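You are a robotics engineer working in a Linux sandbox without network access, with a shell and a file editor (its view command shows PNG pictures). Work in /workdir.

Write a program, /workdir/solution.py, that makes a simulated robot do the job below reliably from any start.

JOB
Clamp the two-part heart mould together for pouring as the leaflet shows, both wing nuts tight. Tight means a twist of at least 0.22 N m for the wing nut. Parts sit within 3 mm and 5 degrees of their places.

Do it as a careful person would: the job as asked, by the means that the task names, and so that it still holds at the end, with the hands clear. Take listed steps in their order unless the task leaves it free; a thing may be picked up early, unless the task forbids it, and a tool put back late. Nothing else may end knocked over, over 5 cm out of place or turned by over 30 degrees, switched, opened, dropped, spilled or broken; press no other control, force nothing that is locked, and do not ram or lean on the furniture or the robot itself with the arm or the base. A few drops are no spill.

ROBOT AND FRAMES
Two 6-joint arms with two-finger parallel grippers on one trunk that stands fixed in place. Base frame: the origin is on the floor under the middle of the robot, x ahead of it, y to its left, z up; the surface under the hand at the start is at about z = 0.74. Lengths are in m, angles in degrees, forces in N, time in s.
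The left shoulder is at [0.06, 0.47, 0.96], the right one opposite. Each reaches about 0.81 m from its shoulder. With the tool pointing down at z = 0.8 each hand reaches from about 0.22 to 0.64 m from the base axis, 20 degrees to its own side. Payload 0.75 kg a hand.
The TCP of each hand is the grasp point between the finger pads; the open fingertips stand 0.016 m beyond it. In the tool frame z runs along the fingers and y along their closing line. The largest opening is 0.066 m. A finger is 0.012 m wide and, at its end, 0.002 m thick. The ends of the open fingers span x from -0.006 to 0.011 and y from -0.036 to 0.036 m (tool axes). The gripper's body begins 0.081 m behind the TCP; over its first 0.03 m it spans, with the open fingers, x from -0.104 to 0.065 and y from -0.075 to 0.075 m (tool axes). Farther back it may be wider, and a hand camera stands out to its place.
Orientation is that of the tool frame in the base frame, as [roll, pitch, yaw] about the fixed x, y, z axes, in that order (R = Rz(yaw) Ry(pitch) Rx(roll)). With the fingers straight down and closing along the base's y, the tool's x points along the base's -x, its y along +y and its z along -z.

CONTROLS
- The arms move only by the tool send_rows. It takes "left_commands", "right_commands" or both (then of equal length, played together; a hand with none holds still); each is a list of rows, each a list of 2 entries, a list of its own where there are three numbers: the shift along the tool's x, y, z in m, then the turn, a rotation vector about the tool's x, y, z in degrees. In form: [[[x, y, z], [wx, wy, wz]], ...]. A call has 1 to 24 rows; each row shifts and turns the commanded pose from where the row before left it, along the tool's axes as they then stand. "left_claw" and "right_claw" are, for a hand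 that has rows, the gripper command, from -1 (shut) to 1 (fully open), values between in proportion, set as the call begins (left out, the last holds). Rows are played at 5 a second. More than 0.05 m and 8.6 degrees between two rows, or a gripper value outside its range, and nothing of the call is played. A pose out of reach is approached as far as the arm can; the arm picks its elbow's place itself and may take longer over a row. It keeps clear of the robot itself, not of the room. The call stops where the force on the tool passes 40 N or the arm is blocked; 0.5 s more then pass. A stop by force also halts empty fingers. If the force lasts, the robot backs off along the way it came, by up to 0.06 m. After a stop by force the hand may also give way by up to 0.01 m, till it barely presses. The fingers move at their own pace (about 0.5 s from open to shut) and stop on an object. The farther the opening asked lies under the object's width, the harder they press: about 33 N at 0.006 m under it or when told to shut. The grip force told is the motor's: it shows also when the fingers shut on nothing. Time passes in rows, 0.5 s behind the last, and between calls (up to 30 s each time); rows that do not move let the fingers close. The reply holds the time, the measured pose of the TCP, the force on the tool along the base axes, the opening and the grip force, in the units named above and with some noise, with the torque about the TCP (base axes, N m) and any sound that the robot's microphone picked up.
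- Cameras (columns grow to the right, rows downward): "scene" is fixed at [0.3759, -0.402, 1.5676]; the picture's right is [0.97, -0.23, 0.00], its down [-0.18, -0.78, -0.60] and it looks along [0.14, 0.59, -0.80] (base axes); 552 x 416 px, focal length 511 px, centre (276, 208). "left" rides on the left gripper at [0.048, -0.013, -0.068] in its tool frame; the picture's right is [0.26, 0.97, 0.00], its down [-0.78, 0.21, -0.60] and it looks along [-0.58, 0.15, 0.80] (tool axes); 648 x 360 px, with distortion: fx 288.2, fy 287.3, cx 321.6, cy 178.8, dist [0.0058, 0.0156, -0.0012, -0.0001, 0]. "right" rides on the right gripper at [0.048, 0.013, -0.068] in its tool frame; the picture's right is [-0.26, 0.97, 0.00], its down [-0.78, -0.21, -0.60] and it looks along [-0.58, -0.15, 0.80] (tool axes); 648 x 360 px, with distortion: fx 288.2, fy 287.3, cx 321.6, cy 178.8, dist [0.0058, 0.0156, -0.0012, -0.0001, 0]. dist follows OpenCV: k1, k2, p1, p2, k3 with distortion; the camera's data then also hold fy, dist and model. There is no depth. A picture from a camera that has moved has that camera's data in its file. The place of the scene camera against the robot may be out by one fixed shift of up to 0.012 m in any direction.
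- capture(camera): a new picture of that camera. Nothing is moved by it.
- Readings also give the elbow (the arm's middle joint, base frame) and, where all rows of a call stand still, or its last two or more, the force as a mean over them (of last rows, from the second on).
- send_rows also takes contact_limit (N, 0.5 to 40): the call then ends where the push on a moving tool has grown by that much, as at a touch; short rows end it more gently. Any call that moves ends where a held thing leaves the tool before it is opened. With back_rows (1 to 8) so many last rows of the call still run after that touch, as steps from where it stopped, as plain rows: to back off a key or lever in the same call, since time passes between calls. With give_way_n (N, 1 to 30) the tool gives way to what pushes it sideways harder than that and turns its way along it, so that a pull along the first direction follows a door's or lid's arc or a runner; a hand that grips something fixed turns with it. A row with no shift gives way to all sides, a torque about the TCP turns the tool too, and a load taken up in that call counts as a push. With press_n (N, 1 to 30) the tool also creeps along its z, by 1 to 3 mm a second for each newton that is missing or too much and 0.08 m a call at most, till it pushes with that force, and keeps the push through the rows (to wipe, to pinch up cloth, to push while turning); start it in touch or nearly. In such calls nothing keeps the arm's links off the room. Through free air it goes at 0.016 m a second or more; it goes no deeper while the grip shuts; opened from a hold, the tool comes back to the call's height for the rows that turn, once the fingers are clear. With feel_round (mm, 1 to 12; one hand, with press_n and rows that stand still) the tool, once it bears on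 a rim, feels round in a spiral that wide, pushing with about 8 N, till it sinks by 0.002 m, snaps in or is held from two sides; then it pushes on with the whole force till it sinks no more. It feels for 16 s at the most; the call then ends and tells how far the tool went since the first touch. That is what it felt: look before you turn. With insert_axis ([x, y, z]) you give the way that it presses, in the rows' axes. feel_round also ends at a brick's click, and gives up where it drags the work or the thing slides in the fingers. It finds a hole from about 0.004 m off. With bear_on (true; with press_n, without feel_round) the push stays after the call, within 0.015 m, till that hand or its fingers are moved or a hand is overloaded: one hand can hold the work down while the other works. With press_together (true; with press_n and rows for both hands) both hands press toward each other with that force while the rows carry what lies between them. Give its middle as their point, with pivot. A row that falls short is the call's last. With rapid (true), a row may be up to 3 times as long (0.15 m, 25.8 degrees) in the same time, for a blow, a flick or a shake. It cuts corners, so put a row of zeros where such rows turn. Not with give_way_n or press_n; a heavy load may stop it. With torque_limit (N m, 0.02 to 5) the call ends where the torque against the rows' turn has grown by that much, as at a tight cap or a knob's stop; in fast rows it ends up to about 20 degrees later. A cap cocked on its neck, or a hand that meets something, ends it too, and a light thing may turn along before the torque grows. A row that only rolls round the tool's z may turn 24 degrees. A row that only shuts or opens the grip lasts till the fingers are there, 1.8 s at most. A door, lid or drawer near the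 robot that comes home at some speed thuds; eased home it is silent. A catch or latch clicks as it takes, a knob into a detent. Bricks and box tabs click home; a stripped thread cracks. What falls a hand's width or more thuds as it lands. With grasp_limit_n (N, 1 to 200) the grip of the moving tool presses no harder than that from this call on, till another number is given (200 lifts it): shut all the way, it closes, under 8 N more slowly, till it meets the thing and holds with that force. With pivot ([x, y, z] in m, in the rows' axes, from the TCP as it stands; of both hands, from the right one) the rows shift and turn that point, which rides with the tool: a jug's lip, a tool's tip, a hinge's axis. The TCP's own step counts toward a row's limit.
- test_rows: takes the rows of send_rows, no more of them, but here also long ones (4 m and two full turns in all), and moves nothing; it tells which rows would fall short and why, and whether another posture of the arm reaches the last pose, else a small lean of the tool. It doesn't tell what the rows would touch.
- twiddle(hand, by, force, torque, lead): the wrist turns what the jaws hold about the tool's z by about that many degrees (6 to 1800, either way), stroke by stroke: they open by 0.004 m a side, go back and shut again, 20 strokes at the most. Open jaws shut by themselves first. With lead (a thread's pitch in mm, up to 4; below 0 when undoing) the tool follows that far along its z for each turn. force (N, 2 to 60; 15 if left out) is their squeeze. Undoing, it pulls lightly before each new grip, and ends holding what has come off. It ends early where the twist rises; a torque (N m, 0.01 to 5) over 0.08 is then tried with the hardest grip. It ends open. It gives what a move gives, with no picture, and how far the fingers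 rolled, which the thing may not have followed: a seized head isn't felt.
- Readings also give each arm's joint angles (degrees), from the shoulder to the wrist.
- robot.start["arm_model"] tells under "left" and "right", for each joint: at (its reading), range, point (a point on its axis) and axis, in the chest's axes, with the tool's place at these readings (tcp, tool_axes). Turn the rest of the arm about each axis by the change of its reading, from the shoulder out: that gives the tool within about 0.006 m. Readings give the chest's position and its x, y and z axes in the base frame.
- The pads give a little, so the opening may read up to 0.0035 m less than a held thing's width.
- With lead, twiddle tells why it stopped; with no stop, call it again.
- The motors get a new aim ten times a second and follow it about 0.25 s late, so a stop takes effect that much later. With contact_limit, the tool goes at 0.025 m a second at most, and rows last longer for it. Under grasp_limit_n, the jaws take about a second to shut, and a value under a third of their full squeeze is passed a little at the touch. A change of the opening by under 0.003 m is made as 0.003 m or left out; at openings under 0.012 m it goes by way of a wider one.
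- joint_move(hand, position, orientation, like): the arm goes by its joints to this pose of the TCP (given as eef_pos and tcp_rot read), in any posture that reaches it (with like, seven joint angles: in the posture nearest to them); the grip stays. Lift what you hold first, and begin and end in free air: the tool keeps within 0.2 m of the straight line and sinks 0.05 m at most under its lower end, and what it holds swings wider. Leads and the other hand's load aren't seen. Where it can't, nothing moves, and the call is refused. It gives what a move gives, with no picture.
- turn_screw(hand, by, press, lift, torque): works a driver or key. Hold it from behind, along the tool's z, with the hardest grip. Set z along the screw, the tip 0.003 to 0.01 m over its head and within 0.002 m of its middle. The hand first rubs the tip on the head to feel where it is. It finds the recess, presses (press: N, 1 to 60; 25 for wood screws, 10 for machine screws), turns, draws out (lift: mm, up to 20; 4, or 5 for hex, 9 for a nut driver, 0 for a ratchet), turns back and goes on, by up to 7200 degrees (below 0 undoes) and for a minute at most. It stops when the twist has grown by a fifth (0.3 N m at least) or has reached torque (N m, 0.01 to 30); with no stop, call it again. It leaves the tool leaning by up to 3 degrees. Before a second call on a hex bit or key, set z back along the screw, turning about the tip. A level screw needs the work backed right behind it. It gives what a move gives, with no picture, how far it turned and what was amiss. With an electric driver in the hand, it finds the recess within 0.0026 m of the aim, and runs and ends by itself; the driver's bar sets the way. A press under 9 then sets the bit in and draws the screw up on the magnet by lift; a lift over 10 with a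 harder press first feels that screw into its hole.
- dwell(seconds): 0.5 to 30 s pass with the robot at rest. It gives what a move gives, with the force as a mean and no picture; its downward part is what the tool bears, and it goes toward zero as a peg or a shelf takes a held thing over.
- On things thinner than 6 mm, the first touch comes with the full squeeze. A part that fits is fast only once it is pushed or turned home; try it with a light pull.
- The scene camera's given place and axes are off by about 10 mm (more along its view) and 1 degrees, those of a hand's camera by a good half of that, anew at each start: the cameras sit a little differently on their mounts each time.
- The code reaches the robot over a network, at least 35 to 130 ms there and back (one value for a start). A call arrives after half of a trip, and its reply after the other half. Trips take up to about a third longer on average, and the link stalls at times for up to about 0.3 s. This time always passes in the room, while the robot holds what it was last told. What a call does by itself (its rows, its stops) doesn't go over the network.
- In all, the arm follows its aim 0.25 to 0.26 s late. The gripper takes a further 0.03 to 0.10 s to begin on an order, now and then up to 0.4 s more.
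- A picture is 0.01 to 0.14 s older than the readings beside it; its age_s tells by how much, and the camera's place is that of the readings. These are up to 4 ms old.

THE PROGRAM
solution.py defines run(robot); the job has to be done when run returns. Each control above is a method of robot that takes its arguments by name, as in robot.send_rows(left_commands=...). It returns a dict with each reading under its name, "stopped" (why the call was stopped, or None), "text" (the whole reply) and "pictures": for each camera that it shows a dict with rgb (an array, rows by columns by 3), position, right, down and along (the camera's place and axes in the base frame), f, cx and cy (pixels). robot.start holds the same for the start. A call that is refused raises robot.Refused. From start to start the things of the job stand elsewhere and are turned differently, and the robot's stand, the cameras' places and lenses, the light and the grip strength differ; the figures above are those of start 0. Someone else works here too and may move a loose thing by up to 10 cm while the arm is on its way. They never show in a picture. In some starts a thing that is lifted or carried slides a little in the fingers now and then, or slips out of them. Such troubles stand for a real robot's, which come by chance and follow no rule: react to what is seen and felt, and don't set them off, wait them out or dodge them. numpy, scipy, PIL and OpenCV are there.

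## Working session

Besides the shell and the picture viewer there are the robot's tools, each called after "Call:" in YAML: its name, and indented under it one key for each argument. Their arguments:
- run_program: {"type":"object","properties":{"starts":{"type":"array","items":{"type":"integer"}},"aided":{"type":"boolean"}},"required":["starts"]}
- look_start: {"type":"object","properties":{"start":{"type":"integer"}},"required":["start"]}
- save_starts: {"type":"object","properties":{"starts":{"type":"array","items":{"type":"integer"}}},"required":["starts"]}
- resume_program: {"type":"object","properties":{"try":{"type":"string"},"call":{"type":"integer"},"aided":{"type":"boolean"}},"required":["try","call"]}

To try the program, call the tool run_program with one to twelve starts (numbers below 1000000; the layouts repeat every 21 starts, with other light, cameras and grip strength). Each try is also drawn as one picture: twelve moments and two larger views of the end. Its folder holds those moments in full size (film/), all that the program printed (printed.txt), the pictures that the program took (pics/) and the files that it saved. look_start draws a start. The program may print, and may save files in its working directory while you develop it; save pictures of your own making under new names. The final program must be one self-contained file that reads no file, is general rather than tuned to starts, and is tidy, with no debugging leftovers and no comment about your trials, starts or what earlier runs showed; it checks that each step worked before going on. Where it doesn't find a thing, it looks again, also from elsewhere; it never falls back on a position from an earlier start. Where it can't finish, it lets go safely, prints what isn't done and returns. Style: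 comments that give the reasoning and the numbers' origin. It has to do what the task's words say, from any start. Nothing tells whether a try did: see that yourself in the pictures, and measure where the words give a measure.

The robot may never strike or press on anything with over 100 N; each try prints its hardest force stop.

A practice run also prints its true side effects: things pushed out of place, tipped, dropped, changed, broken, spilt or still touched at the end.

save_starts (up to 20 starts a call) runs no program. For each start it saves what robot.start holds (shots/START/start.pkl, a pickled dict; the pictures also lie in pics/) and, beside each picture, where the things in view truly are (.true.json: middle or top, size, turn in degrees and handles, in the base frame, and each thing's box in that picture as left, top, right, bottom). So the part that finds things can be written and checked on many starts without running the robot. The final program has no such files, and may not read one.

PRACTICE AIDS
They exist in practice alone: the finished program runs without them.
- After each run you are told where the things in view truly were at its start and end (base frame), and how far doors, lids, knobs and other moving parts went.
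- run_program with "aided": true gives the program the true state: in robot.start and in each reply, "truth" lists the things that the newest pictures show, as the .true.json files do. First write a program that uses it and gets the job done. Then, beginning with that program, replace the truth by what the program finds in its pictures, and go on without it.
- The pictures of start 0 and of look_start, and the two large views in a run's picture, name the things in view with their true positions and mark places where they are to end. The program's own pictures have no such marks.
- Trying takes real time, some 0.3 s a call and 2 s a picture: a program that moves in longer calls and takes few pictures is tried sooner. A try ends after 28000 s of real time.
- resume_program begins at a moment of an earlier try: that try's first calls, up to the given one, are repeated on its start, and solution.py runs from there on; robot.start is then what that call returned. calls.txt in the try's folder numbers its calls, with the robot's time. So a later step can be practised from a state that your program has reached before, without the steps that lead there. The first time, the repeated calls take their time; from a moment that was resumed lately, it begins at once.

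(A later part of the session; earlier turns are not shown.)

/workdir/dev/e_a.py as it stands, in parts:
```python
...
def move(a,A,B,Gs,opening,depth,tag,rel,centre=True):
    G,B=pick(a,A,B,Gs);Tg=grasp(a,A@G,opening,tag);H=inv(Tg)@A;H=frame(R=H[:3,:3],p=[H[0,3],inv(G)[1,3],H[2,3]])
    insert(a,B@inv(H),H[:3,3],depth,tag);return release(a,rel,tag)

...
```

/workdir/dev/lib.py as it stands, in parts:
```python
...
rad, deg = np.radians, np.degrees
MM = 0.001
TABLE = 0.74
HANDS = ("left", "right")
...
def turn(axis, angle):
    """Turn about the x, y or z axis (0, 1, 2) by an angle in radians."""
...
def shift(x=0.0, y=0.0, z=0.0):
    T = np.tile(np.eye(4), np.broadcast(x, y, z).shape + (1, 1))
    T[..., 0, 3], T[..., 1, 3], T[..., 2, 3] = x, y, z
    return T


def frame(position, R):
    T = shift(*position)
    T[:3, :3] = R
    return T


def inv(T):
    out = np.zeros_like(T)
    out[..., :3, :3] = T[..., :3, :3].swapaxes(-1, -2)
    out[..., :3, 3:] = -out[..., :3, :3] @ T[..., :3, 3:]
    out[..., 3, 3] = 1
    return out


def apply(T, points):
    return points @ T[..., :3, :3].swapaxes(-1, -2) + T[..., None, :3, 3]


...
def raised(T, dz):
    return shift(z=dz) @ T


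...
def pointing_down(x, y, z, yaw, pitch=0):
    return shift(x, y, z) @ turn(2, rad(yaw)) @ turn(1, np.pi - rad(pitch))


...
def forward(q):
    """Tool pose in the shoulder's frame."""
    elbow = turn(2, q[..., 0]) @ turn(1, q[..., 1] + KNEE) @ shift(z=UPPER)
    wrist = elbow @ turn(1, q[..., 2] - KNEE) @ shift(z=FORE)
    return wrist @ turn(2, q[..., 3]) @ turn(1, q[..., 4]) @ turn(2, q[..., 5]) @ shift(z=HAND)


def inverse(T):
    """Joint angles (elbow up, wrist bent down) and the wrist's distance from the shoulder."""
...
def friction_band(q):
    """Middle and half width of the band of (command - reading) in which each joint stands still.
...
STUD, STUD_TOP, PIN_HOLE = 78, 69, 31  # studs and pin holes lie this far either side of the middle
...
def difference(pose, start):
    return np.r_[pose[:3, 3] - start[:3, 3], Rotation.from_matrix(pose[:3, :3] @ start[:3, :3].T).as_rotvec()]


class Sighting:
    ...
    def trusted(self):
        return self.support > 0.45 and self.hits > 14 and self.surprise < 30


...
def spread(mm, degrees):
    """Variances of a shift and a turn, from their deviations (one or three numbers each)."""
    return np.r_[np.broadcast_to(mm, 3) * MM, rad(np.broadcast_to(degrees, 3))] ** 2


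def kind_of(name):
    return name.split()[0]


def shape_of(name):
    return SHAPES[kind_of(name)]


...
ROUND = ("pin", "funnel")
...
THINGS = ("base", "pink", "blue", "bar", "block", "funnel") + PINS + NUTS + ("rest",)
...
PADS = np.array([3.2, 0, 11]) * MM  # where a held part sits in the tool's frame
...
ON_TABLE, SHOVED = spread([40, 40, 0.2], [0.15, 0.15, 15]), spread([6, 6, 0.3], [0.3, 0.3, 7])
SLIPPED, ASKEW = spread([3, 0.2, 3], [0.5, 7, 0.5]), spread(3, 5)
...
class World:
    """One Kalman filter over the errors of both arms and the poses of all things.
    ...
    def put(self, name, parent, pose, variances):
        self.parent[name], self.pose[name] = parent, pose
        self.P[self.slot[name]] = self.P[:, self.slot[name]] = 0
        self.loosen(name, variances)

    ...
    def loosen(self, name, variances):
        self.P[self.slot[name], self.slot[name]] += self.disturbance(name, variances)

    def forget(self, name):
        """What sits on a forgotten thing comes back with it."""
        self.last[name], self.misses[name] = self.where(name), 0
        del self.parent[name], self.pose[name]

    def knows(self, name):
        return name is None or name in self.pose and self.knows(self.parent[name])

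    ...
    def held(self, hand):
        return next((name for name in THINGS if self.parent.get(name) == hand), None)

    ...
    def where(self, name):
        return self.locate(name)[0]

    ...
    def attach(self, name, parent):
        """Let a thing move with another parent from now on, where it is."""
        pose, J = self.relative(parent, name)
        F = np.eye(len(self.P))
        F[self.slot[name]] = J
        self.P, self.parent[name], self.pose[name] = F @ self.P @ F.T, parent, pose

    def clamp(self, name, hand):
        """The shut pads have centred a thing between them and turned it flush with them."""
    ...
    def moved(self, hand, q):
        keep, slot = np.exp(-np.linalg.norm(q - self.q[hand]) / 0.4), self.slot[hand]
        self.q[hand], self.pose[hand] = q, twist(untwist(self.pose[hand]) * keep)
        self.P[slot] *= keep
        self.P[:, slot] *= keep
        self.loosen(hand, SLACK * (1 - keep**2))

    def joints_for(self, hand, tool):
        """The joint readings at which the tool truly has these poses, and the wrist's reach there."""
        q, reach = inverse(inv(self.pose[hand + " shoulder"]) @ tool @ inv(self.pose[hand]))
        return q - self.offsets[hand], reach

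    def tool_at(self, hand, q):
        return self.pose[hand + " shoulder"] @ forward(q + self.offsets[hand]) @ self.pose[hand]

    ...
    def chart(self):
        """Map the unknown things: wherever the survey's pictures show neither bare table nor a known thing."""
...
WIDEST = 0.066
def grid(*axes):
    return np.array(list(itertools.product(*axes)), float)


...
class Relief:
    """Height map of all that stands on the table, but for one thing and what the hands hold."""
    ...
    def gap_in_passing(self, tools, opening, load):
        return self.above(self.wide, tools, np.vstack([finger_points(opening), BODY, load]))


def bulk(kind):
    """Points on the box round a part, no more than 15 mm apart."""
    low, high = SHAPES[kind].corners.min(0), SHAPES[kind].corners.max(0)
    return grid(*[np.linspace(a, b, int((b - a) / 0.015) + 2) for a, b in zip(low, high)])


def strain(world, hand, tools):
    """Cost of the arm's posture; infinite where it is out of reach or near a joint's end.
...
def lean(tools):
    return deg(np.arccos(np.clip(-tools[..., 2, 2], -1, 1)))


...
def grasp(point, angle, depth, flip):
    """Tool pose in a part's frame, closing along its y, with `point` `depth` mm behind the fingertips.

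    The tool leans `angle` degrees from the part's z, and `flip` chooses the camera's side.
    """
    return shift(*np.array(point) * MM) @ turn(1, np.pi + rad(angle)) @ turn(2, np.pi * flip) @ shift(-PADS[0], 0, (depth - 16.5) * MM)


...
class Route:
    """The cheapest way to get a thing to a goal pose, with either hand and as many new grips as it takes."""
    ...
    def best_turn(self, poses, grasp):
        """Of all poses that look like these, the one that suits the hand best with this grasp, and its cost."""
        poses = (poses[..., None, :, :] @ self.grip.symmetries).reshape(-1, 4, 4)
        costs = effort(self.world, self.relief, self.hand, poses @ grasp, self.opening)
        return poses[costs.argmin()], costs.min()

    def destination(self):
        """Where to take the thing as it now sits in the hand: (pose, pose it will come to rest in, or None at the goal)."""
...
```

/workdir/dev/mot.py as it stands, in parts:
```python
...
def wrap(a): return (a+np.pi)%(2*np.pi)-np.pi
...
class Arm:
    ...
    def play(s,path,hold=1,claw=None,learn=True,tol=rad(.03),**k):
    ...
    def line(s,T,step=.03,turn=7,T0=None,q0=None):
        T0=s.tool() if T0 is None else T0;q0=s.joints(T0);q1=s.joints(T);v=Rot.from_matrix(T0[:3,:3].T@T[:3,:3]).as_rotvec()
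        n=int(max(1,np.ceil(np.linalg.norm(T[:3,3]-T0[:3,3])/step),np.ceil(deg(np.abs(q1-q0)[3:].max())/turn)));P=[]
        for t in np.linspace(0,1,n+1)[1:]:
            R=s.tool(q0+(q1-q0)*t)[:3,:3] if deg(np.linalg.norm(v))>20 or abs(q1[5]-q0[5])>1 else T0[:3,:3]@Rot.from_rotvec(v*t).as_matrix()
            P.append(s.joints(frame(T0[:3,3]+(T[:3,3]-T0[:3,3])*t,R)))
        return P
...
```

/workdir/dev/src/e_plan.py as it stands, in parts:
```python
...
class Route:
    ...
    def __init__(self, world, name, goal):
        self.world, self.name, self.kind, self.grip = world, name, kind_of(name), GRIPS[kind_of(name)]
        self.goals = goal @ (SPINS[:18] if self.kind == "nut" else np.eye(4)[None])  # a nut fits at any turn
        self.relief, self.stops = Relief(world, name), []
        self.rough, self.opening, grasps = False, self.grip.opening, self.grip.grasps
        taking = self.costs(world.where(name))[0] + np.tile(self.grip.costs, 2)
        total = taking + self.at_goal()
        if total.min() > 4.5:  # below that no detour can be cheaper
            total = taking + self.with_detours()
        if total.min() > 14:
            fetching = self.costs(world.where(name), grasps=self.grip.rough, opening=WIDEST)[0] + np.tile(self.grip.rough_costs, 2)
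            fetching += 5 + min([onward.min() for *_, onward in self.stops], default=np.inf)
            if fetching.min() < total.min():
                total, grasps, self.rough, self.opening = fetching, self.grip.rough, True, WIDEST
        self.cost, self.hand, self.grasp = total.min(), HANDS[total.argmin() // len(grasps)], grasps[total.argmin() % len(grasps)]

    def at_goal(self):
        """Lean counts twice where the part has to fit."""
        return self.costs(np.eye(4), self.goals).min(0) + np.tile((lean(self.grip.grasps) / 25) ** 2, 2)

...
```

```bash
cd /workdir/dev/src; cat > f_arm.py <<'E'


# ---------------------------------------------------------------- moving an arm

class Trouble(Exception):
    """A step did not work out. The job looks again and tries it anew."""


DOWN = np.array([0, 0, -1.0])


def tool_reading(reply, hand):
    return frame(reply[hand + "_eef_pos"], Rotation.from_euler("xyz", reply[hand + "_tcp_rot"], degrees=True).as_matrix())


def camera_reading(data):
    return frame(data["position"], Rotation.from_matrix(np.c_[data["right"], data["down"], data["along"]]).as_matrix())


def shoulder_of(start, hand):
    return shift(*np.round(np.add(start["arm_model"][hand]["point"][1], start["chest position"]), 3))


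def mount_of(start, hand):
    return inv(tool_reading(start, hand)) @ camera_reading(start["pictures"][hand])


class Arm:
    """Drives one arm by its joints, with the sag and the friction of each joint allowed for."""

    def __init__(self, robot, world, hand):
        self.robot, self.world, self.hand = robot, world, hand
        self.shoulder, self.mount = shoulder_of(robot.start, hand), mount_of(robot.start, hand)
        self.mirror = np.array([-1, 1, 1, -1, 1, -1] if hand == "left" else [1] * 6)  # how the readings count each joint
        self.read(robot.start)
        self.command = self.q

    @property
    def q(self):
        return self.world.q[self.hand]

    @property
    def tool(self):
        return self.world.where(self.hand)

    @property
    def width(self):
        return self.world.opening[self.hand]

    def locate(self, tool):
        """The pose readings are finer than those of the joints, so the joint angles are taken from them."""
        q = inverse(inv(self.shoulder) @ tool)[0]
        if self.reply[self.hand + "_joint angles"][5] < 0:
            q = q * [1, 1, 1, 1, -1, 1] - np.pi * np.sign(q) * [0, 0, 0, 1, 0, 1]
        self.world.moved(self.hand, q)

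    def read(self, reply):
        self.reply = reply
        self.locate(tool_reading(reply, self.hand))
        self.world.opening[self.hand] = reply[self.hand + "_grip_width"]

    def call(self, control, **arguments):
        """Gives whether the call ran to its end."""
        try:
            self.read(getattr(self.robot, control)(**arguments))
        except self.robot.Refused as refusal:
            raise Trouble(f"{control} was refused: {refusal}") from refusal
        stopped = self.reply["stopped"]
        if stopped:
            note("STOP", stopped)  #D
            self.command = self.q
            if "passed its limit" in stopped:
                raise Trouble("the hand met something")
        return not stopped

    def aim(self, command):
        T, like = self.shoulder @ forward(command), np.insert(deg(command) * self.mirror, 2, 0)
        self.command = command
        return self.call("joint_move", hand=self.hand, position=T[:3, 3].tolist(), like=like.tolist(),
                         orientation=Rotation.from_matrix(T[:3, :3]).as_euler("xyz", degrees=True).tolist())

    def roll(self, angle=0.0, opening=None, **limits):
        """Set the fingers, then turn the last joint alone by so many degrees."""
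        count = int(np.ceil(abs(angle) / 23))
        rows = [[[0, 0, 0], [0, 0, 0]]] * (3 if opening is not None else 0) + [[[0, 0, 0], [0, 0, angle / max(count, 1)]]] * count
        if opening is not None:
            limits[self.hand + "_claw"] = float(np.clip(2 * opening / WIDEST - 1, -1, 1))
        self.command = self.command + rad([0, 0, 0, 0, 0, angle])
        return self.call("send_rows", **{self.hand + "_commands": rows}, **limits)

    def grip(self, opening):
        if abs(self.width - opening) > 0.002:
            self.roll(opening=opening)

    def look(self, survey=False):
        """Gives the names of the things that a new picture shows."""
        self.call("dwell", seconds=0.5)  # the soft joints settle only after a move has returned
        data = self.robot.capture(camera=self.hand)["pictures"][self.hand]
        self.locate(camera_reading(data) @ inv(self.mount))
        return self.world.see(self.hand, data, survey)

    def goto(self, q):
        """A joint that is to move is sent to the edge of its friction band, the others keep their strain."""
        middle, half = friction_band(q)
        way, strained = q - self.q, np.clip(self.command - self.q - middle, -half, half)
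        return self.aim(q + middle + np.where(np.abs(way) > rad(0.04), np.sign(way) * half, strained))

    def joints(self, tool):
        """Joint angles for a pose in free air, drawn toward the shoulder and kept within the joints' ranges."""
        toward = np.r_[self.shoulder[:2, 3] - tool[:2, 3], 0]
        q, reach = self.world.joints_for(self.hand, shift(*np.outer(toward / np.linalg.norm(toward), np.arange(0, 0.2, 0.002))) @ tool)
        q = q[np.argmax((reach < 0.599) & (q[:, 1] < rad(68.5)))]
        return np.clip(q, rad([-170, -100, 5, -170, 3, -171]), rad([170, 68.5, 172, 170, 123, 171]))

    def travel(self, goal):
        """Go to a pose by the lowest way that clears everything, since a slip from low down does no harm."""
        relief, name = Relief(self.world), self.world.held(self.hand)
        load = apply(self.world.pose[name], bulk(kind_of(name))) if name else np.zeros((0, 3))
        ways, start, end = [], self.q, self.joints(goal)
        for up, down in sorted(itertools.product([0, 0.03, 0.06, 0.1, 0.15, 0.22], repeat=2), key=sum):
            way = [start] + [self.joints(raised(T, dz)) for T, dz in ((self.tool, up), (goal, down)) if dz] + [end]
            legs = [relief.gap_in_passing(self.world.tool_at(self.hand, np.linspace(a, b, 25)), self.width, load)
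                    for a, b in zip(way, way[1:])]
            gap = legs[1 if up else 0].min()
            if not up and not down and np.abs(end - start).max() < rad(12):  # a short step needs no more room than its ends have
                gap += max(0, 0.015 - min(legs[0][0], legs[0][-1]))
            ways.append((min(gap, 0.012), way))
            if gap >= 0.012:
                break
        gap, way = max(ways, key=lambda w: w[0])
        note("travel", len(way) - 1, round(gap, 3))  #D
        for q in way[1:]:
            self.goto(q)

    def withdraw(self, way, distances):
        """Move along a straight line. A short first step takes up the joints' slack, which would bend the line."""
        start = self.tool
        for distance in distances:
            self.goto(self.joints(shift(*way * distance) @ start))

    def miss(self, goal, point, q=None):
        """Shift of a point of the tool from where the goal has it, and the tool's turn from the goal's."""
        return difference(self.world.tool_at(self.hand, self.q if q is None else q) @ shift(*point), goal @ shift(*point))

    def solve(self, goal, point, joints, weights):
        """The joint angles that come nearest to the goal when only some joints move."""
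        q = self.q.copy()
        for _ in range(3):
            error = weights @ self.miss(goal, point, q)
            J = np.array([weights @ self.miss(goal, point, q + 1e-5 * np.eye(6)[j]) - error for j in joints]).T / 1e-5
            q[joints] -= np.linalg.lstsq(J, error, rcond=None)[0]
        return q

    def steer(self, goal, point):
        """The waist sticks and slips by a millimetre, so the wrist makes up for its small errors."""
        q = self.joints(goal)
        if abs(q[0] - self.q[0]) < rad(0.22) and np.abs(q - self.q).max() < rad(5):
            q = np.clip(self.solve(goal, point, [1, 2, 3, 4, 5], np.diag([1, 1, 1, 0.02, 0.02, 0.02])), q - rad(3), q + rad(3))
        self.goto(q)

    def align(self, goal, point, way, tolerance, length=0.0):
        """Bring a point of the tool onto its line of approach. The wrist's joints have the finest steps.

        `length` is the lever at which a turn about that line counts.
        """
        weights = np.zeros((6, 6))
        weights[:3, :3], weights[3:, 3:] = np.eye(3) - np.outer(way, way), length * np.outer(way, way) + 0.005 * np.eye(3)
        trace = []  #D
        for _ in range(9):
            miss = self.miss(goal, point)
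            error = np.linalg.norm(weights @ miss)
            trace.append(round(error / MM, 1))  #D
            if error < tolerance:
                break
            if error > 0.003 or np.linalg.norm(miss[3:]) > rad(2):
                self.steer(shift(*way * (miss[:3] @ way)) @ goal, point)
            else:
                self.aim(self.command + self.solve(goal, point, [3, 4, 5], weights) - self.q)
        note("  align", trace)  #D

    def advance(self, goal, point, way, step, within=0.001):
        """Close in on a pose along a line, in measured steps. Gives the distance left where something stops the tool.

        Sent far beyond an obstacle, the soft wrist would give way sideways. So a stalled arm is only
        nudged down, by about 2 N at a time.
        """
        stalls, left = 0, -self.miss(goal, point)[:3] @ way
        trace = []  #D
        while left > within and stalls < 3:
            if stalls:
                self.aim(self.command + rad([0, 0.22, 0.12, 0, 0, 0]))
            else:
                self.steer(shift(*way * min(step - left, 0)) @ goal, point)
            before, left = left, -self.miss(goal, point)[:3] @ way
            stalls = stalls + 1 if before - left < 0.0006 else 0
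            trace.append(tuple((self.miss(goal, point)[:3] / MM).round(1).tolist()))  #D
        note("  advance", trace)  #D
        return left
E
cat > g_job.py <<'E'


# ---------------------------------------------------------------- the job

class Seat:
    """A part's place: on which other part, where on it (mm), from what height it is guided, and with how much play."""

    def __init__(self, host, x, z, entry, play, length=0):
        self.host, self.pose, self.entry, self.play, self.length = host, shift(x * MM, 0, z * MM), entry * MM, play, length * MM


SEATS = {
    "pink": Seat("base", 0, 12, 5, 0.5, 59),
    "pin 1": Seat("pink", -PIN_HOLE, 3, 11, 0.2), "pin 2": Seat("pink", PIN_HOLE, 3, 11, 0.2),
    "blue": Seat("pink", 0, 20, 17, 0.4, PIN_HOLE),
    "bar": Seat("base", 0, 50, 19, 0.5, STUD),
    # A loose nut sinks 4 mm onto its stud, until the threads meet.
    "nut 1": Seat("base", -STUD, 65, 4, 0.2), "nut 2": Seat("base", STUD, 65, 4, 0.2),
    "funnel": Seat("blue", 0, 10.2, 16, 0.4)}
BAR_TOP, PITCH = 58 * MM, 1.25 * MM
SIDE = dict(left=1, right=-1)
# x, y, z, yaw and pitch of the left hand for pictures of its half of the table. The right hand mirrors them.
SURVEY = [(0.26, 0.27, 1.0, -60, -10), (0.46, 0.26, 1.0, -60, -10), (0.36, 0.14, 1.0, 15, -10)]


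class Job:
    def __init__(self, robot):
        self.world = World({h: shoulder_of(robot.start, h) for h in HANDS}, {h: mount_of(robot.start, h) for h in HANDS})
        self.arms = {hand: Arm(robot, self.world, hand) for hand in HANDS}
        self.parked, self.done = set(), []

    # ------------------------------------------------------------ looking

    def park(self, hand):
        if hand not in self.parked:
            self.arms[hand].travel(pointing_down(0.27, 0.43 * SIDE[hand], 1.02, 0))
            self.parked.add(hand)

    def use(self, hand):
        """One hand works at a time, while the other waits out of its way."""
        self.park(HANDS[hand == "left"])
        self.parked.discard(hand)
        return self.arms[hand]

    def missing(self):
        return [name for name in THINGS[:-1] if not self.world.knows(name)]

    def viewpoint(self, place, distance, hands=HANDS, turned=0):
        """A hand and its pose for a picture of a place. `turned` picks another side to look from."""
        world, options = self.world, []
        relief, (yaw, slant) = Relief(world), rad(grid(np.arange(0, 360, 15), np.arange(0, 56, 9))).T
        for hand in hands:
            cameras = shift(*place) @ turn(2, yaw) @ turn(0, np.pi + slant) @ shift(z=-distance)
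            tools = cameras @ inv(world.pose[hand + " camera"])
            cost = strain(world, hand, tools) + (lean(tools) / 40) ** 2 + ((deg(slant) - 25) / 20) ** 2
            cost += 2 * (turned > 0) * np.cos(yaw - 2.1 * turned) + 5 * (world.held(hand) is not None)
            cost[relief.gap_in_passing(tools, WIDEST, np.zeros((0, 3))) < 0.02] = np.inf
            options.append((cost.min(), hand, tools[cost.argmin()]))
        cost, hand, tool = min(options, key=lambda option: option[0])
        return (hand, tool) if np.isfinite(cost) else None

    def look_from(self, hand, tool, survey=False):
        arm = self.use(hand)
        arm.travel(tool)
        return arm.look(survey)

    def survey(self, whole=False):
        """Look the table over until everything is found: where a thing was last, from high up, then from close by."""
        lost = [self.world.last[name][:3, 3] for name in self.missing() if name in self.world.last]
        views = [self.viewpoint(place, 0.26) for place in lost]
        views += [(hand, pointing_down(x, y * SIDE[hand], z, yaw * SIDE[hand], pitch))
                  for hand in HANDS[::-1] for x, y, z, yaw, pitch in SURVEY]
        closer = (self.viewpoint([x, y, TABLE], 0.24, turned=turned)
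                  for turned in (0, 1) for y in (-0.1, -0.28, 0.08, 0.26, -0.42, 0.42) for x in (0.62, 0.46, 0.3))
        for k, view in enumerate(itertools.chain(views, closer)):
            if not self.missing() and not (whole and k < len(views)):
                break
            if view:
                self.look_from(*view, survey=True)
                if k == len(views) - 1:
                    self.world.chart()
        self.world.chart()
        if self.missing():
            raise Trouble("not found: " + ", ".join(self.missing()))

    def confirm(self, name):
        """Look at a thing from up to three sides. Where none shows it, it counts as lost."""
        place = apply(self.world.where(name), shape_of(name).middle[None])[0]
        for turned in range(3):
            view = self.viewpoint(place, 0.15 + shape_of(name).radius, turned=turned)
            if view and name in self.look_from(*view):
                return
            if not self.world.knows(name):
                break
        else:
            self.world.forget(name)
        self.world.doubted.append((kind_of(name), place[:2]))
        raise Trouble(f"{name} is not where it was")

    # ------------------------------------------------------------ picking and placing

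    def place_of(self, name):
        return self.world.where(SEATS[name].host) @ SEATS[name].pose

    def seated(self, name):
        """Within 2 mm and 3 degrees of its place, which leaves a margin to the 3 mm and 5 degrees allowed."""
        off = inv(self.place_of(name)) @ self.world.where(name)
        askew = off[2, 2] if kind_of(name) in ROUND + ("nut",) else min(off[2, 2], abs(off[0, 0]))
        note("seated?", name, (off[:3, 3] / MM).round(1), deg(np.arccos(min(askew, 1))).round(1))  #D
        return np.linalg.norm(off[:3, 3]) < 0.002 and askew > np.cos(rad(3))

    def check_grip(self, arm, name, width):
        if abs(arm.width - width) > min(0.003, width / 2):
            self.world.forget(name)
            raise Trouble(f"{name} slipped out")

    def take(self, arm, route):
        world, name, origin = self.world, route.name, np.zeros(3)
        symmetry = inv(world.where(name)) @ route.best_turn(world.where(name), route.grasp)[0]
        world.pose[name] = world.pose[name] @ symmetry
        planned = goal = world.where(name) @ route.grasp
        arm.grip(route.opening)
        for back in (0.075, 0.03):
            arm.travel(goal @ shift(z=-back))
            if name not in arm.look():
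                arm.withdraw(-arm.tool[:3, 2], [0.03])
                raise Trouble(f"{name} does not show")
            goal = world.where(name) @ route.grasp
            if np.linalg.norm(difference(goal, planned) * [1, 1, 1, 0.08, 0.08, 0.08]) > 0.018:
                raise Trouble(f"{name} has moved")
        way, small = goal[:3, 2], route.kind in ("pin", "nut")
        arm.advance(goal @ shift(z=-0.016), PADS, way, 0.02, 0.003)
        arm.align(goal, PADS, way, 0.001 if small else 0.002)
        arm.advance(goal, PADS, way, 0.006)
        arm.align(goal, PADS, way, 0.0007 if small else 0.002)
        arm.grip(0)
        low, high = route.grip.width
        note("width", arm.width)  #D
        if low < arm.width < high:
            world.clamp(name, arm.hand)
        elif route.rough and 0.008 < arm.width < WIDEST - 0.001:
            world.attach(name, arm.hand)
            world.loosen(name, ASKEW)
        else:
            world.loosen(name, SHOVED)
            self.let_go(arm, route.opening)
            raise Trouble(f"missed {name}")
        route.width = arm.width
        arm.withdraw(-DOWN, [0.003, 0.016, 0.04] if route.kind == "pin" else [0.004, 0.035])
        self.check_grip(arm, name, route.width)

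    def let_go(self, arm, opening):
        arm.grip(opening)
        arm.withdraw(-arm.tool[:3, 2], [0.004, 0.025, 0.06])

    def inspect(self, arm, route):
        """A picture tells how the part sits in the fingers now, and where its place is."""
        shown = arm.look()
        self.check_grip(arm, route.name, route.width)
        return shown

    def set_down(self, arm, route, pose, rest):
        """Leave a part on the table, for a better grip or for the other hand."""
        world, name = self.world, route.name
        arm.travel(raised(pose @ inv(world.pose[name]), 0.035))
        self.inspect(arm, route)
        goal, point = pose @ inv(world.pose[name]), world.pose[name][:3, 3]
        arm.advance(raised(goal, 0.008), point, DOWN, 0.015, 0.003)
        arm.advance(goal, point, DOWN, 0.004, 0.0005)
        world.put(name, None, shift(*np.r_[arm.miss(goal, point)[:2], 0]) @ rest, SHOVED / 4)
        self.let_go(arm, route.opening)
        arm.look()

    def insert(self, arm, route, pose):
        world, name, seat = self.world, route.name, SEATS[route.name]
        turned = seat.pose @ inv(self.place_of(name)) @ pose

        def target():
            if not world.knows(seat.host):
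                raise Trouble(f"{seat.host} is not where it was")
            return world.where(seat.host) @ turned @ inv(world.pose[name]), world.pose[name][:3, 3]

        arm.travel(raised(target()[0], max(seat.entry, STUD_TOP * MM + TABLE - pose[2, 3] if seat.length else 0) + 0.025))
        self.inspect(arm, route)
        for _ in range(4):
            goal, point = target()
            arm.advance(raised(goal, seat.entry + 0.007), point, DOWN, 0.02, 0.002)
            self.inspect(arm, route)
            goal, point = target()
            arm.advance(raised(goal, seat.entry + 0.002), point, DOWN, 0.004)
            arm.align(goal, point, DOWN, 0.0004, seat.length)
            left = arm.advance(raised(goal, seat.entry - 0.004), point, DOWN, 0.003)
            if left < 0.0025:
                left = arm.advance(goal, point, DOWN, 0.004)
            note("left", round(left / MM, 1))  #D
            if left < 0.0025:
                break
            world.loosen(name, SLIPPED / 9)
            arm.withdraw(-DOWN, [0.003, seat.entry + 0.016 - arm.miss(goal, point)[2]])
        else:
            raise Trouble(f"{name} does not go in")
        self.check_grip(arm, name, route.width)
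        spin = 8 if route.kind == "nut" else 0.5
        world.put(name, seat.host, turned if route.kind == "nut" else seat.pose, spread([seat.play, seat.play, 0.2], [0.4, 0.4, spin]))
        self.let_go(arm, route.opening)
        if name not in arm.look():
            self.confirm(name)

    def bring(self, name):
        """One pick and one placing of a part: into its seat, or a step on the way there."""
        route = Route(self.world, name, self.place_of(name))
        note("route", name, route.hand, round(route.cost, 1), route.rough, (route.grasp[:3, 3] / MM).round(), lean(route.grasp).round())  #D
        if not np.isfinite(route.cost):
            raise Trouble(f"{name} is out of reach")
        arm = self.use(route.hand)
        if SEATS[name].length and not route.stops:
            # A slab in the hand hides its place, so the empty hand looks at it first, from the posture it will have there.
            arm.travel(raised(route.best_turn(route.goals, route.grasp)[0] @ route.grasp, 0.085))
            arm.look()
        self.take(arm, route)
        self.inspect(arm, route)
        pose, rest = route.destination()
        note("destination", None if pose is None else pose[:3, 3].round(3), rest is None)  #D
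        if pose is None:
            raise Trouble(f"no place for {name}")
        if rest is None:
            self.insert(arm, route, pose)
        else:
            self.set_down(arm, route, pose, rest)

    def fit(self, name):
        troubles = 0
        while True:
            try:
                if self.missing():
                    self.survey()
                if self.world.parent[name] == SEATS[name].host and self.seated(name):
                    return
                self.bring(name)
            except Trouble as trouble:
                note("TROUBLE", trouble)  #D
                raise

    def run(self):
        steps = [("survey", lambda: self.survey(whole=True))] + [(name, lambda name=name: self.fit(name)) for name in SEATS]
        for label, step in steps:
            if label not in self.done:
                checkpoint(self, label)  #D
                step()
                self.done.append(label)
        for hand in HANDS:
            self.park(hand)
E
cat > ../wrap.py <<'E'


# ---- development wrapper
import pickle, time, traceback, base64, copy, zlib
np.set_printoptions(precision=2, suppress=True, linewidth=200)
OUT = open('out.txt', 'w'); DEV = dict(n=0, t=0, truth={}, log=[], sees=[], t0=time.time())
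NAME = {'clamp base': 'base', 'pink mould half': 'pink', 'blue mould half': 'blue', 'clamp bar': 'bar', 'parts block': 'block', 'pouring funnel': 'funnel', 'wing nut': 'nut', 'core pin': 'pin'}
CEN = dict(base=34.5, pink=10, blue=9, bar=4, block=10, funnel=25, nut=10.5, pin=17)
def note(*a): print(f"{DEV['n']:4d}", *[[round(float(x), 2) for x in v] if isinstance(v, list) and v and isinstance(v[0], float) else v for v in a], file=OUT, flush=True)
def state(job):
    views, job.world.views = job.world.views, []; pic = job.world.__dict__.pop('picture', None)
    s = dict(job={k: v for k, v in job.__dict__.items() if k not in ('arms', 'world')}, world=job.world.__dict__, n=DEV['n'],
             arms={h: {k: ({a: b for a, b in v.items() if a not in ('pictures', 'truth', 'arm_model')} if k == 'reply' else v) for k, v in a.__dict__.items() if k not in ('robot', 'world')} for h, a in job.arms.items()})
    s = pickle.dumps(s); job.world.views = views; return zlib.compress(s)
def checkpoint(job, label):
    note('=====', label, f"t={DEV['t']} real={time.time() - DEV['t0']:.0f}"); open(f"cp_{DEV['n']}.pkl", 'wb').write(state(job))
    if label == STOP_AT: raise KeyboardInterrupt
class Rec:
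    def __init__(s, robot): s.r = robot; s.start = robot.start; s.Refused = robot.Refused
    def __getattr__(s, name):
        def f(**k):
            rep = getattr(s.r, name)(**k); DEV['n'] += 1; DEV['t'] = rep.get('t', DEV['t'])
            if 'truth' in rep and name == 'capture': DEV['truth'] = rep['truth']
            ex = [l for l in rep['text'].split('\n') if not l.startswith(('t:', 'left_', 'right_', 'chest', 'left j', 'right j', 'taken', 'stopped'))]
            if ex: note('  TEXT', ex)
            DEV['log'].append((DEV['n'], name, k, {a: b for a, b in rep.items() if a not in ('pictures', 'text')}))
            return rep
        return f
def errors(W, names):
    out = {}
    for n in names:
        k = kind_of(n); C = [t for t in DEV['truth'] if NAME.get(t['name']) == k]
        if not C or not W.knows(n): continue
        T = W.where(n); c = apply(T, np.array([[0, 0, CEN[k] * MM]]))[0]; t = min(C, key=lambda t: np.linalg.norm(c - t['centre']))
        out[n] = np.r_[(c - t['centre']) * 1e3, 0 if k in ROUND else (deg(np.arctan2(T[1, 0], T[0, 0])) - t['yaw'] + 90) % 180 - 90, deg(np.arccos(min(T[2, 2], 1))) - t['tilt']]
    return out
_see = World.see
def see(W, hand, data, survey=False):
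    before = pickle.dumps({k: v for k, v in W.__dict__.items() if k not in ('views', 'bare', 'clutter', 'picture')})
    shown = _see(W, hand, data, survey); pic = W.picture; n = DEV['n']
    DEV['sees'].append((n, hand, before, {**data, 'rgb': cv2.imencode('.png', data['rgb'])[1]}, DEV['truth']))
    sc = 1.5; im = cv2.resize(np.clip(pic.rgb[..., ::-1] * (.6 + .4 * pic.clear[..., None]), 0, 255).astype(np.uint8), None, fx=sc, fy=sc, interpolation=cv2.INTER_CUBIC)
    for m, s in pic.sightings.items():
        if s.count:
            for u, w in zip(*s.marks): cv2.circle(im, tuple(np.round(((u + .5) * sc - .5) * 8).astype(int)), 7, (0, 255, 0) if w > .5 else (0, 0, 255), -1, cv2.LINE_AA, 3)
            u = s.marks[0].mean(0) * sc; cv2.putText(im, f'{m} {s.support:.2f}', (int(u[0]) - 20, int(u[1]) - 15), 0, .6, (0, 255, 255) if s.trusted() else (0, 0, 255), 2)
    cv2.putText(im, f'{n} {hand}', (4, 22), 0, .8, (255, 255, 255), 2); cv2.imwrite(f'v{n:04d}.jpg', im, [cv2.IMWRITE_JPEG_QUALITY, 88])
    E = errors(W, shown); F = getattr(W, 'focus', ())
    note('  see', hand[0], ' '.join(f"{m}{'' if s.trusted() else '!'}{'^' if W.parent.get(m) in HANDS else ''}:{s.support:.2f}/{s.count}" + (str(E[m].round(1)) if m in E and (m in F or np.abs(E[m][:3]).max() > 12) else '') for m, s in pic.sightings.items() if s.count and (m in F or survey or not s.trusted() and s.count > 30)))
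    return shown
World.see = see
_bring = Job.bring
def bring(job, name): job.world.focus = (name, SEATS[name].host); return _bring(job, name)
Job.bring = bring
def run(robot):
    r = Rec(robot)
    try:
        if RESUME is None: job = Job(r)
        else:
            s = pickle.loads(zlib.decompress(base64.b64decode(RESUME))); job = Job.__new__(Job); job.__dict__ = s['job']; job.world = World.__new__(World); job.world.__dict__ = s['world']; job.arms = {}; DEV['n'] = s['n']
            for h in HANDS: a = job.arms[h] = Arm.__new__(Arm); a.__dict__ = s['arms'][h]; a.robot, a.world = r, job.world
        MAIN(job)
    except KeyboardInterrupt: pass
    except Exception: note(traceback.format_exc()); print(traceback.format_exc()[-300:])
    finally:
        note('END', f"t={DEV['t']} real={time.time() - DEV['t0']:.0f}"); pickle.dump(DEV['log'], open('log.pkl', 'wb')); pickle.dump(DEV['sees'], open('sees.pkl', 'wb'))
def MAIN(job): job.run()
E
cat > ../mk.py <<'E'
#!/usr/bin/env python3
# mk.py [stop=label] [resume=run:call] [extra=file]
import sys,glob,base64
o=dict(a.split('=',1) for a in sys.argv[1:])
src=''.join(open(f).read() for f in sorted(glob.glob('/workdir/dev/src/*.py')))
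open('/workdir/dev/lib.py','w').write(src+'\ndef note(*a): pass\ndef checkpoint(*a): pass\n')
res=None
if 'resume' in o:
    run,call=o['resume'].split(':');res=base64.b64encode(open(glob.glob(f'/workdir/runs/{run}*')[0]+f'/cp_{call}.pkl','rb').read()).decode()
open('/workdir/solution.py','w').write(src+open('/workdir/dev/wrap.py').read()+(open(o['extra']).read() if 'extra' in o else '')+f"\nSTOP_AT={o.get('stop')!r}\nRESUME={res!r}\n")
E
chmod +x ../mk.py; cd ..; ./mk.py "stop=nut 1"; python3 -c "import lib"; python3 - <<'E'
import json
L=json.load(open('/workdir/dev/layouts2.json'))
import numpy as np
for l in range(21):
    d={t['name']:t for t in L[str(l)]}
    f=lambda n:(tuple(round(x,2) for x in d[n]['centre'][:2]),round(d[n]['yaw'])) if n in d else None
    print(l,'base',f('clamp base'),'bar',f('clamp bar'))
E
```

```text
0 base ((0.49, 0.14), -87) bar ((0.59, 0.07), -93)
1 base ((0.34, 0.02), 141) bar ((0.62, -0.02), -66)
2 base ((0.44, -0.01), 83) bar ((0.58, 0.03), -116)
3 base ((0.52, -0.01), -98) bar ((0.64, -0.15), -100)
4 base ((0.36, -0.11), 174) bar ((0.62, -0.17), -81)
5 base ((0.4, 0.01), 32) bar ((0.59, 0.04), -93)
6 base ((0.41, -0.01), -117) bar ((0.58, 0.04), -60)
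7 base ((0.42, -0.04), -172) bar ((0.62, -0.09), -124)
8 base ((0.43, -0.04), 154) bar ((0.6, 0.07), -94)
9 base ((0.37, -0.09), 55) bar ((0.53, 0.12), -88)
10 base ((0.34, 0.02), 94) bar ((0.54, 0.03), -116)
11 base ((0.35, -0.05), -2) bar ((0.64, -0.09), -60)
12 base ((0.44, 0.0), -10) bar ((0.62, -0.04), -89)
13 base ((0.51, 0.02), -102) bar ((0.65, -0.07), -75)
14 base ((0.43, 0.01), 142) bar ((0.62, 0.02), -69)
15 base ((0.36, -0.06), -49) bar ((0.6, -0.08), -87)
16 base ((0.43, -0.05), 174) bar ((0.62, 0.01), -79)
17 base ((0.44, -0.04), 107) bar ((0.65, -0.05), -74)
18 base ((0.37, 0.22), -163) bar ((0.54, 0.19), -86)
19 base ((0.36, -0.12), 32) bar ((0.63, -0.01), -97)
20 base ((0.42, 0.07), 60) bar ((0.59, 0.1), -108)
```

```bash
cd /workdir/dev; python3 - <<'E'
s=open('src/e_plan.py').read()
s=s.replace('''        total = taking + self.at_goal()
        if total''','''        total = direct = taking + self.at_goal()
        if total''')
s=s.replace('''grasps[total.argmin() % len(grasps)]
''','''grasps[total.argmin() % len(grasps)]
        self.direct = self.cost >= direct.min()
''')
open('src/e_plan.py','w').write(s)
s=open('src/g_job.py').read()
s=s.replace("and not route.stops:","and route.direct:")
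open('src/g_job.py','w').write(s)
E
./mk.py "stop=nut 1"
```

```text
(no output)
```

Call:
run_program:
  starts: [10,6]
  aided: true

```text
start 10: the program ran to its end; ended at 477 s after 559 calls; force stops 0; side effects: hm upper is still touched; hm upper does not stay where it was left; picture: runs/031_start10/film.png
truly, at the start (base frame, m): clamp base middle [0.335, 0.02, 0.774], turned 94.0 degrees; pink mould half middle [0.392, 0.24, 0.75], turned 77.0 degrees; core pin middle [0.563, -0.148, 0.765], turned -86.0 degrees; core pin middle [0.566, -0.188, 0.765], turned -86.0 degrees; blue mould half middle [0.561, 0.213, 0.749], turned -141.0 degrees; clamp bar middle [0.541, 0.026, 0.756], turned -116.0 degrees; pouring funnel middle [0.665, -0.174, 0.765], turned -120.0 degrees; wing nut middle [0.463, -0.233, 0.748], turned 49.0 degrees; wing nut middle [0.376, -0.15, 0.748], turned 73.0 degrees; parts block middle [0.566, -0.193, 0.75], turned -86.0 degrees; clamp bar rest middle [0.541, 0.026, 0.746], turned -116.0 degrees; cottage ridge beam middle [0.514, 0.41, 0.746], turned -90.0 degrees
truly, at the end (base frame, m): clamp base middle [0.336, 0.02, 0.774], turned 94.0 degrees; pink mould half middle [0.337, 0.02, 0.762], turned -86.0 degrees; core pin middle [0.34, -0.011, 0.772], turned -62.0 degrees; blue mould half middle [0.337, 0.017, 0.805], turned 95.0 degrees; clamp bar middle [0.541, 0.026, 0.756], turned -116.0 degrees; pouring funnel middle [0.665, -0.174, 0.765], turned -120.0 degrees; wing nut middle [0.463, -0.233, 0.748], turned 49.0 degrees; wing nut middle [0.376, -0.15, 0.748], turned 73.0 degrees; clamp bar rest middle [0.541, 0.026, 0.746], turned -116.0 degrees; parts block middle [0.566, -0.193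, 0.75], turned -86.0 degrees
f.insert(arm, route, pose)
    ~~~~~~~~~~~^^^^^^^^^^^^^^^^^^
  File "solution.py", line 1392, in insert
    goal, point = target()
                  ~~~~~~^^
  File "solution.py", line 1383, in target
    raise Trouble(f"{seat.host} is not where it was")
<run_path>.Trouble: pink is not where it was

start 6: the program ran to its end; ended at 1284 s after 1534 calls; force stops 0; side effects: hm pin1 is still touched; picture: runs/031_start6/film.png
truly, at the start (base frame, m): clamp base middle [0.408, -0.009, 0.774], turned -117.0 degrees; pink mould half middle [0.388, 0.301, 0.75], turned 177.0 degrees; core pin middle [0.572, -0.135, 0.765], turned -91.0 degrees; core pin middle [0.572, -0.175, 0.765], turned -91.0 degrees; blue mould half middle [0.528, 0.208, 0.749], turned 13.0 degrees; clamp bar middle [0.585, 0.039, 0.756], turned -60.0 degrees; pouring funnel middle [0.651, -0.238, 0.765], turned -10.0 degrees; wing nut middle [0.466, -0.212, 0.748], turned 143.0 degrees; wing nut middle [0.441, -0.268, 0.748], turned 30.0 degrees; parts block middle [0.572, -0.18, 0.75], turned -91.0 degrees; clamp bar rest middle [0.585, 0.039, 0.746], turned -60.0 degrees
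truly, at the end (base frame, m): clamp base middle [0.41, -0.009, 0.774], turned -118.0 degrees; pink mould half middle [0.41, -0.009, 0.762], turned -118.0 degrees; core pin middle [0.569, -0.176, 0.804], turned -90.0 degrees; blue mould half middle [0.528, 0.208, 0.749], turned 13.0 degrees; clamp bar middle [0.585, 0.039, 0.756], turned -60.0 degrees; pouring funnel middle [0.651, -0.238, 0.765], turned -10.0 degrees; wing nut middle [0.466, -0.212, 0.748], turned 143.0 degrees; parts block middle [0.569, -0.18, 0.75], turned -90.0 degrees; clamp bar rest middle [0.585, 0.039, 0.746], turned -60.0 degrees; heart mould leaflet middle [0.812, 0.012, 0.873], turned -89.0 degrees; cottage ridge beam middle [0.514, 0.41, 0.746], turned -90.0 degrees; cottage roof slab middle [0.514, 0.483, 0.754], turned 90.0 degrees; cottage roof slab middle [0.514, 0.562, 0.754], turned -90.0 degrees
t())
                     ^^^^^^^^^^^^^^^^^^^^^^^^^^^^^^^^^^^^^^^^^^^^^^^^^^^^^^^^^^^^^^^^^^^^^^^^^^^^^^^^^^^
  File "solution.py", line 1072, in call
    raise Trouble(f"{control} was refused: {refusal}") from refusal
<run_path>.Trouble: joint_move was refused: it found no way there; nothing moved
```

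```bash
cd /workdir; cut -c1-330 runs/031_start10/out.txt | head -150
```

```text
   0 ===== survey t=0 real=0
   0 travel 1 0.012
   1 travel 1 0.012
   4   see r base:0.86/136 bar:0.78/132 nut 1:0.77/50 nut 2:0.83/42
   4 travel 1 0.012
   7   see r base!:0.99/14 bar:0.75/192 nut 1:0.65/51 nut 2:0.87/62 block:0.99/178 funnel:0.67/124
   7 travel 1 0.012
  10   see r base:0.88/64 bar!:0.64/21 block:0.98/164 funnel:0.66/119 pin 1:0.95/19 pin 2:0.94/18 nut 1:0.77/69 nut 2:0.62/58
  10 travel 1 0.012
  11 travel 1 0.012
  14   see l base:0.83/144 bar:0.84/174 block:0.99/23 nut 1:0.64/36 pink:0.99/133
  14 travel 1 0.012
  17   see l base!:0.98/14 pink:0.98/155 bar:0.81/206 block:0.97/141 funnel:0.87/31 pin 1:0.83/17 pin 2:0.94/16 nut 2!:0.79/13 blue:0.97/182
  17 travel 1 0.012
  20   see l base:0.84/88 pink:0.99/129 blue:0.77/163 bar:0.87/78
  20 ===== pink t=22.5 real=30
  20 route pink left 0.0 False [ 3.  0. 24.] 0.0
  20 travel 1 0.012
  23   see l base:0.89/121[-1.5  1.   0.3  0.3  0.1]
  23 travel 1 0.012
  26   see l pink:0.98/145[-1.9  0.7  0.1  0.4  0. ]
  26 travel 1 0.012
  29   see l pink:0.97/157[-1.8  0.5  0.1  0.4  0. ]
  30   advance [(0.8, 0.6, -0.2)]
  30   align [1.0]
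  33   advance [(0.5, 0.9, 8.7), (-0.0, 0.2, 2.0), (0.7, -0.4, -0.1)]
  33   align [0.8]
  34 width 0.054
  38   see l pink^:0.86/141[-1.1  2.6 -1.9  0.3  0.6]
  38 destination [0.33 0.02 0.75] True
  38 travel 3 0.012
  43   see l pink^:0.85/141[-1.1 -3.1 -1.7  0.2 -0.5]
  47   advance [(-0.7, 0.2, 45.9), (-0.0, 0.4, 24.1), (0.3, 0.6, 2.6), (-0.3, 0.5, -1.5)]
  49   see l base:0.89/72[-1.9  0.7  0.2  0.3  0.1] pink^:0.84/141[-1.3 -3.2 -1.6  0.3  0.4] nut 1!:0.43/77
  50   advance [(-0.9, 0.5, -2.1)]
  59   align [1.1, 1.1, 1.0, 1.1, 0.8, 0.8, 0.8, 2.0, 1.5]
  60   advance [(0.3, 0.4, 0.9)]
  63   advance [(0.4, 0.2, 1.9), (0.4, -0.0, 1.8), (0.4, -0.2, 1.8)]
  63 left 1.8
  69   see l base:0.87/123[-1.9  0.9  0.1  0.3  0.1] pink:0.98/149[-2.6  0.6  0.9  0.2  0.3]
  69 seated? pink [ 4.3 -0.6  4.3] 3.3
  69 route pink left 0.0 False [ 3.  0. 24.] 0.0
  69 travel 1 0.012
  72   see l base:0.91/122[-2.   0.9  0.1  0.3  0.1] pink:0.99/139[-2.6  0.8  1.   0.2  0.3]
  72 travel 1 0.012
  75   see l base:0.91/124[-2.   0.9  0.1  0.3  0.1] pink:0.99/143[-2.6  0.9  1.1  0.2  0.2]
  75 travel 1 0.012
  78   see l base:0.86/119[-2.   0.9  0.   0.3  0.1] pink:0.97/155[-2.7  0.9  1.1  0.2  0.2]
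  79   advance [(-1.3, -0.7, -0.7)]
  79   align [1.5]
  82   advance [(0.2, -0.6, 9.2), (0.0, -0.5, 3.1), (0.7, 0.2, -0.5)]
  82   align [0.8]
  83 width 0.054
  87   see l base:0.52/28[-2.1  0.9 -0.   0.3  0.1] pink^:0.84/137[-2.4  1.2 -0.7 -0.3 -1. ]
  87 destination [0.33 0.02 0.75] True
  87 travel 2 0.012
  91   see l pink^:0.86/140[-3.7  2.5 -1.1 -0.1 -0.2]
  95   advance [(-0.6, 0.3, 45.1), (0.1, -0.1, 23.9), (-0.0, 0.7, 2.6), (0.3, 0.3, -1.9)]
  97   see l base:0.79/75[-2.2  1.1 -0.   0.3  0.1] pink^:0.83/140[-2.9  3.1 -1.1  0.3  0.5]
  99   advance [(0.9, -0.6, 2.7), (0.5, 0.1, 0.4)]
 108   align [0.5, 0.5, 0.6, 0.5, 0.7, 0.5, 0.5, 0.8, 0.6]
 111   advance [(0.1, -0.3, 3.5), (0.2, -0.4, 2.1), (0.5, -0.7, 0.9)]
 114   advance [(0.5, -0.8, 1.9), (0.5, -0.9, 1.9), (0.6, -1.0, 1.8)]
 114 left 1.8
 120   see l base:0.87/128[-2.3  1.1 -0.   0.3  0.1] pink:0.92/158[-2.3  0.3  1.1  0.4  0.1]
 120 seated? pink [-5.4 -0.6  4.6] 3.1
 120 route pink left 0.0 False [ 3.  0. 24.] 0.0
 120 travel 1 0.012
 123   see l base:0.91/114[-2.3  1.2 -0.   0.4  0.1] pink:0.98/146[-2.3  0.8  0.7  0.4 -0. ]
 123 travel 1 0.012
 126   see l base:0.90/112[-2.3  1.2 -0.   0.4  0.1] pink:0.97/144[-2.3  0.9  0.7  0.3 -0. ]
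 126 travel 1 0.012
 129   see l base:0.89/106[-2.3  1.2 -0.1  0.4  0.1] pink:0.96/156[-2.3  1.   0.7  0.3 -0.1]
 130   advance [(0.7, 0.2, -0.7)]
 130   align [0.8]
 132   advance [(-0.6, 2.7, 6.3), (0.6, -1.1, 1.0)]
 132   align [1.3]
 133 width 0.054
 137   see l pink^:0.85/137[-1.7 -1.7 -1.6  0.5 -0.1]
 137 destination [0.33 0.02 0.75] True
 137 travel 1 0.012
 140   see l pink^:0.84/137[-2.4 -1.5 -1.7  0.4  0.3]
 144   advance [(-1.2, 0.0, 47.1), (-1.0, 0.3, 25.1), (-0.9, 0.5, 3.4), (-0.8, 1.1, -2.6)]
 146   see l base:0.73/93[-3.3  1.2 -0.1  0.4  0.1] pink^:0.83/138[-2.1 -2.2 -1.3  0.4  0.5] nut 1!:0.43/77
 148   advance [(-0.1, -0.7, 1.5), (-0.7, 1.0, -1.4)]
 157   align [1.2, 0.9, 0.6, 1.8, 2.6, 0.4, 0.5, 0.8, 1.1]
 159   advance [(-0.2, -0.2, 1.9), (0.2, -0.4, 0.7)]
 162   advance [(0.2, -0.5, 1.7), (0.2, -0.5, 1.7), (0.3, -0.6, 1.6)]
 162 left 1.6
 168   see l base:0.86/124[-3.3  1.2 -0.1  0.4  0.1] pink:0.97/153[-2.7  0.7  0.9  0.4  0.3]
 168 seated? pink [ 3.1 -0.7  4.5] 3.2
 168 route pink left 0.0 False [ 3.  0. 24.] 0.0
 168 travel 1 0.012
 171   see l base:0.90/121[-3.2  1.2 -0.1  0.4  0.1] pink:0.99/139[-2.7  0.8  1.   0.4  0.2]
 171 travel 1 0.012
 174   see l base:0.90/123[-3.2  1.2 -0.1  0.4  0.1] pink:0.99/143[-2.7  0.9  1.1  0.4  0.2]
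 174 travel 1 0.012
 177   see l base:0.86/117[-3.2  1.1 -0.1  0.4  0.1] pink:0.97/156[-2.7  0.9  1.1  0.4  0.2]
 178   advance [(-0.9, -1.0, -0.6)]
 178   align [1.4]
 181   advance [(-0.7, -0.9, 8.9), (-0.3, -0.6, 2.5), (-0.5, -0.2, -0.9)]
 181   align [0.6]
 182 width 0.054
 186   see l base:0.77/34[-3.3  1.1 -0.1  0.4  0.1] pink^:0.82/136[-2.7  1.  -0.4  0.2 -0.6]
 186 destination [0.33 0.02 0.75] True
 186 travel 2 0.012
 190   see l pink^:0.86/142[-4.   3.5 -1.  -0.3  0.2]
 193   advance [(-1.0, 1.7, 38.1), (0.0, 0.4, 16.8), (-0.7, 0.2, -1.3)]
 195   see l base:0.70/94[-3.3  1.2 -0.1  0.4  0.1] pink^:0.81/142[-3.1  2.9 -1.7  0.4  0.1]
 196   advance [(-1.0, 1.1, -1.8)]
 205   align [1.5, 1.1, 1.5, 1.1, 1.1, 0.8, 0.7, 1.1, 1.0]
 208   advance [(0.7, -1.2, 2.2), (0.4, -1.0, 1.1), (0.5, -1.0, 0.8)]
 211   advance [(0.6, -1.0, 1.8), (0.6, -1.0, 1.8), (0.6, -1.1, 1.8)]
 211 left 1.8
 217   see l base:0.83/125[-3.3  1.2 -0.1  0.4  0.1] pink:0.87/145[-3.3  0.2  0.8  0.4  0. ]
 217 seated? pink [-5.6 -0.6  4.5] 3.1
 217 route pink left 0.0 False [ 3.  0. 24.] 0.0
 217 travel 1 0.012
 220   see l base:0.92/115[-3.3  1.3 -0.1  0.4  0.1] pink:0.97/150[-3.2  0.6  0.6  0.4  0. ]
 220 travel 1 0.012
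 223   see l base:0.91/112[-3.3  1.3 -0.1  0.4  0.1] pink:0.98/144[-3.3  0.7  0.7  0.4  0. ]
 223 travel 1 0.012
 226   see l base:0.88/105[-3.3  1.3 -0.1  0.4  0.1] pink:0.96/157[-3.3  0.7  0.8  0.4 -0.1]
 227   advance [(-0.0, 0.9, -1.0)]
 227   align [0.9]
 230   advance [(0.5, 0.1, 8.5), (0.1, -0.7, 1.7), (0.7, -0.3, -0.1)]
 230   align [0.7]
 231 width 0.054
 235   see l pink^:0.73/137[-2.9  1.6 -0.2 -0.1  1.2]
 235 destination [0.33 0.02 0.75] True
 235 travel 3 0.012
 240   see l pink^:0.74/137[-4.1  1.4 -0.7 -0.7 -0.6]
 244   advance [(-0.2, 0.2, 46.0), (-0.3, 1.1, 24.1), (-0.7, 0.1, 2.6), (-0.6, 0.5, -1.9)]
 246   see l base:0.85/72[-3.4  1.3 -0.1  0.4  0.1] pink^:0.83/140[-3.9  3.2 -1.7 -0.3 -0.3]
 247   advance [(0.1, 1.9, -1.4)]
 256   align [1.9, 1.2, 1.6, 0.5, 0.5, 0.5, 0.5, 0.4, 0.4]
 260   advance [(0.2, -0.0, 1.2), (0.2, -0.1, 1.3), (0.3, -0.2, 1.3), (0.3, -0.3, 1.2)]
 263   advance [(0.3, -0.4, 2.2), (0.6, -0.3, 2.2), (0.5, -0.4, 2.2)]
 263 left 2.2
 269   see l base:0.86/123[-3.4  1.3 -0.1  0.4  0.1] pink:0.94/145[-3.4  0.8  1.   0.4  0. ]
 269 seated? pink [-5.1 -0.6  4.7] 3.1
 269 route pink left 0.0 False [ 3.  0. 24.] 0.0
 269 travel 1 0.012
 272   see l base:0.92/115[-3.4  1.3 -0.1  0.4  0.1] pink:0.98/150[-3.4  1.2  0.8  0.5  0. ]
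 272 travel 1 0.012
 275   see l base:0.89/125[-3.4  1.4 -0.1  0.4  0. ] pink:0.91/150[-3.4  1.2  0.8  0.4  0. ]
 275 travel 1 0.012
 278   see l base:0.88/126[-3.4  1.4 -0.1  0.4  0. ] pink:0.95/161[-3.4  1.   0.9  0.4  0. ]
 279   advance [(0.3, 0.3, -0.9)]
 279   align [0.4]
```

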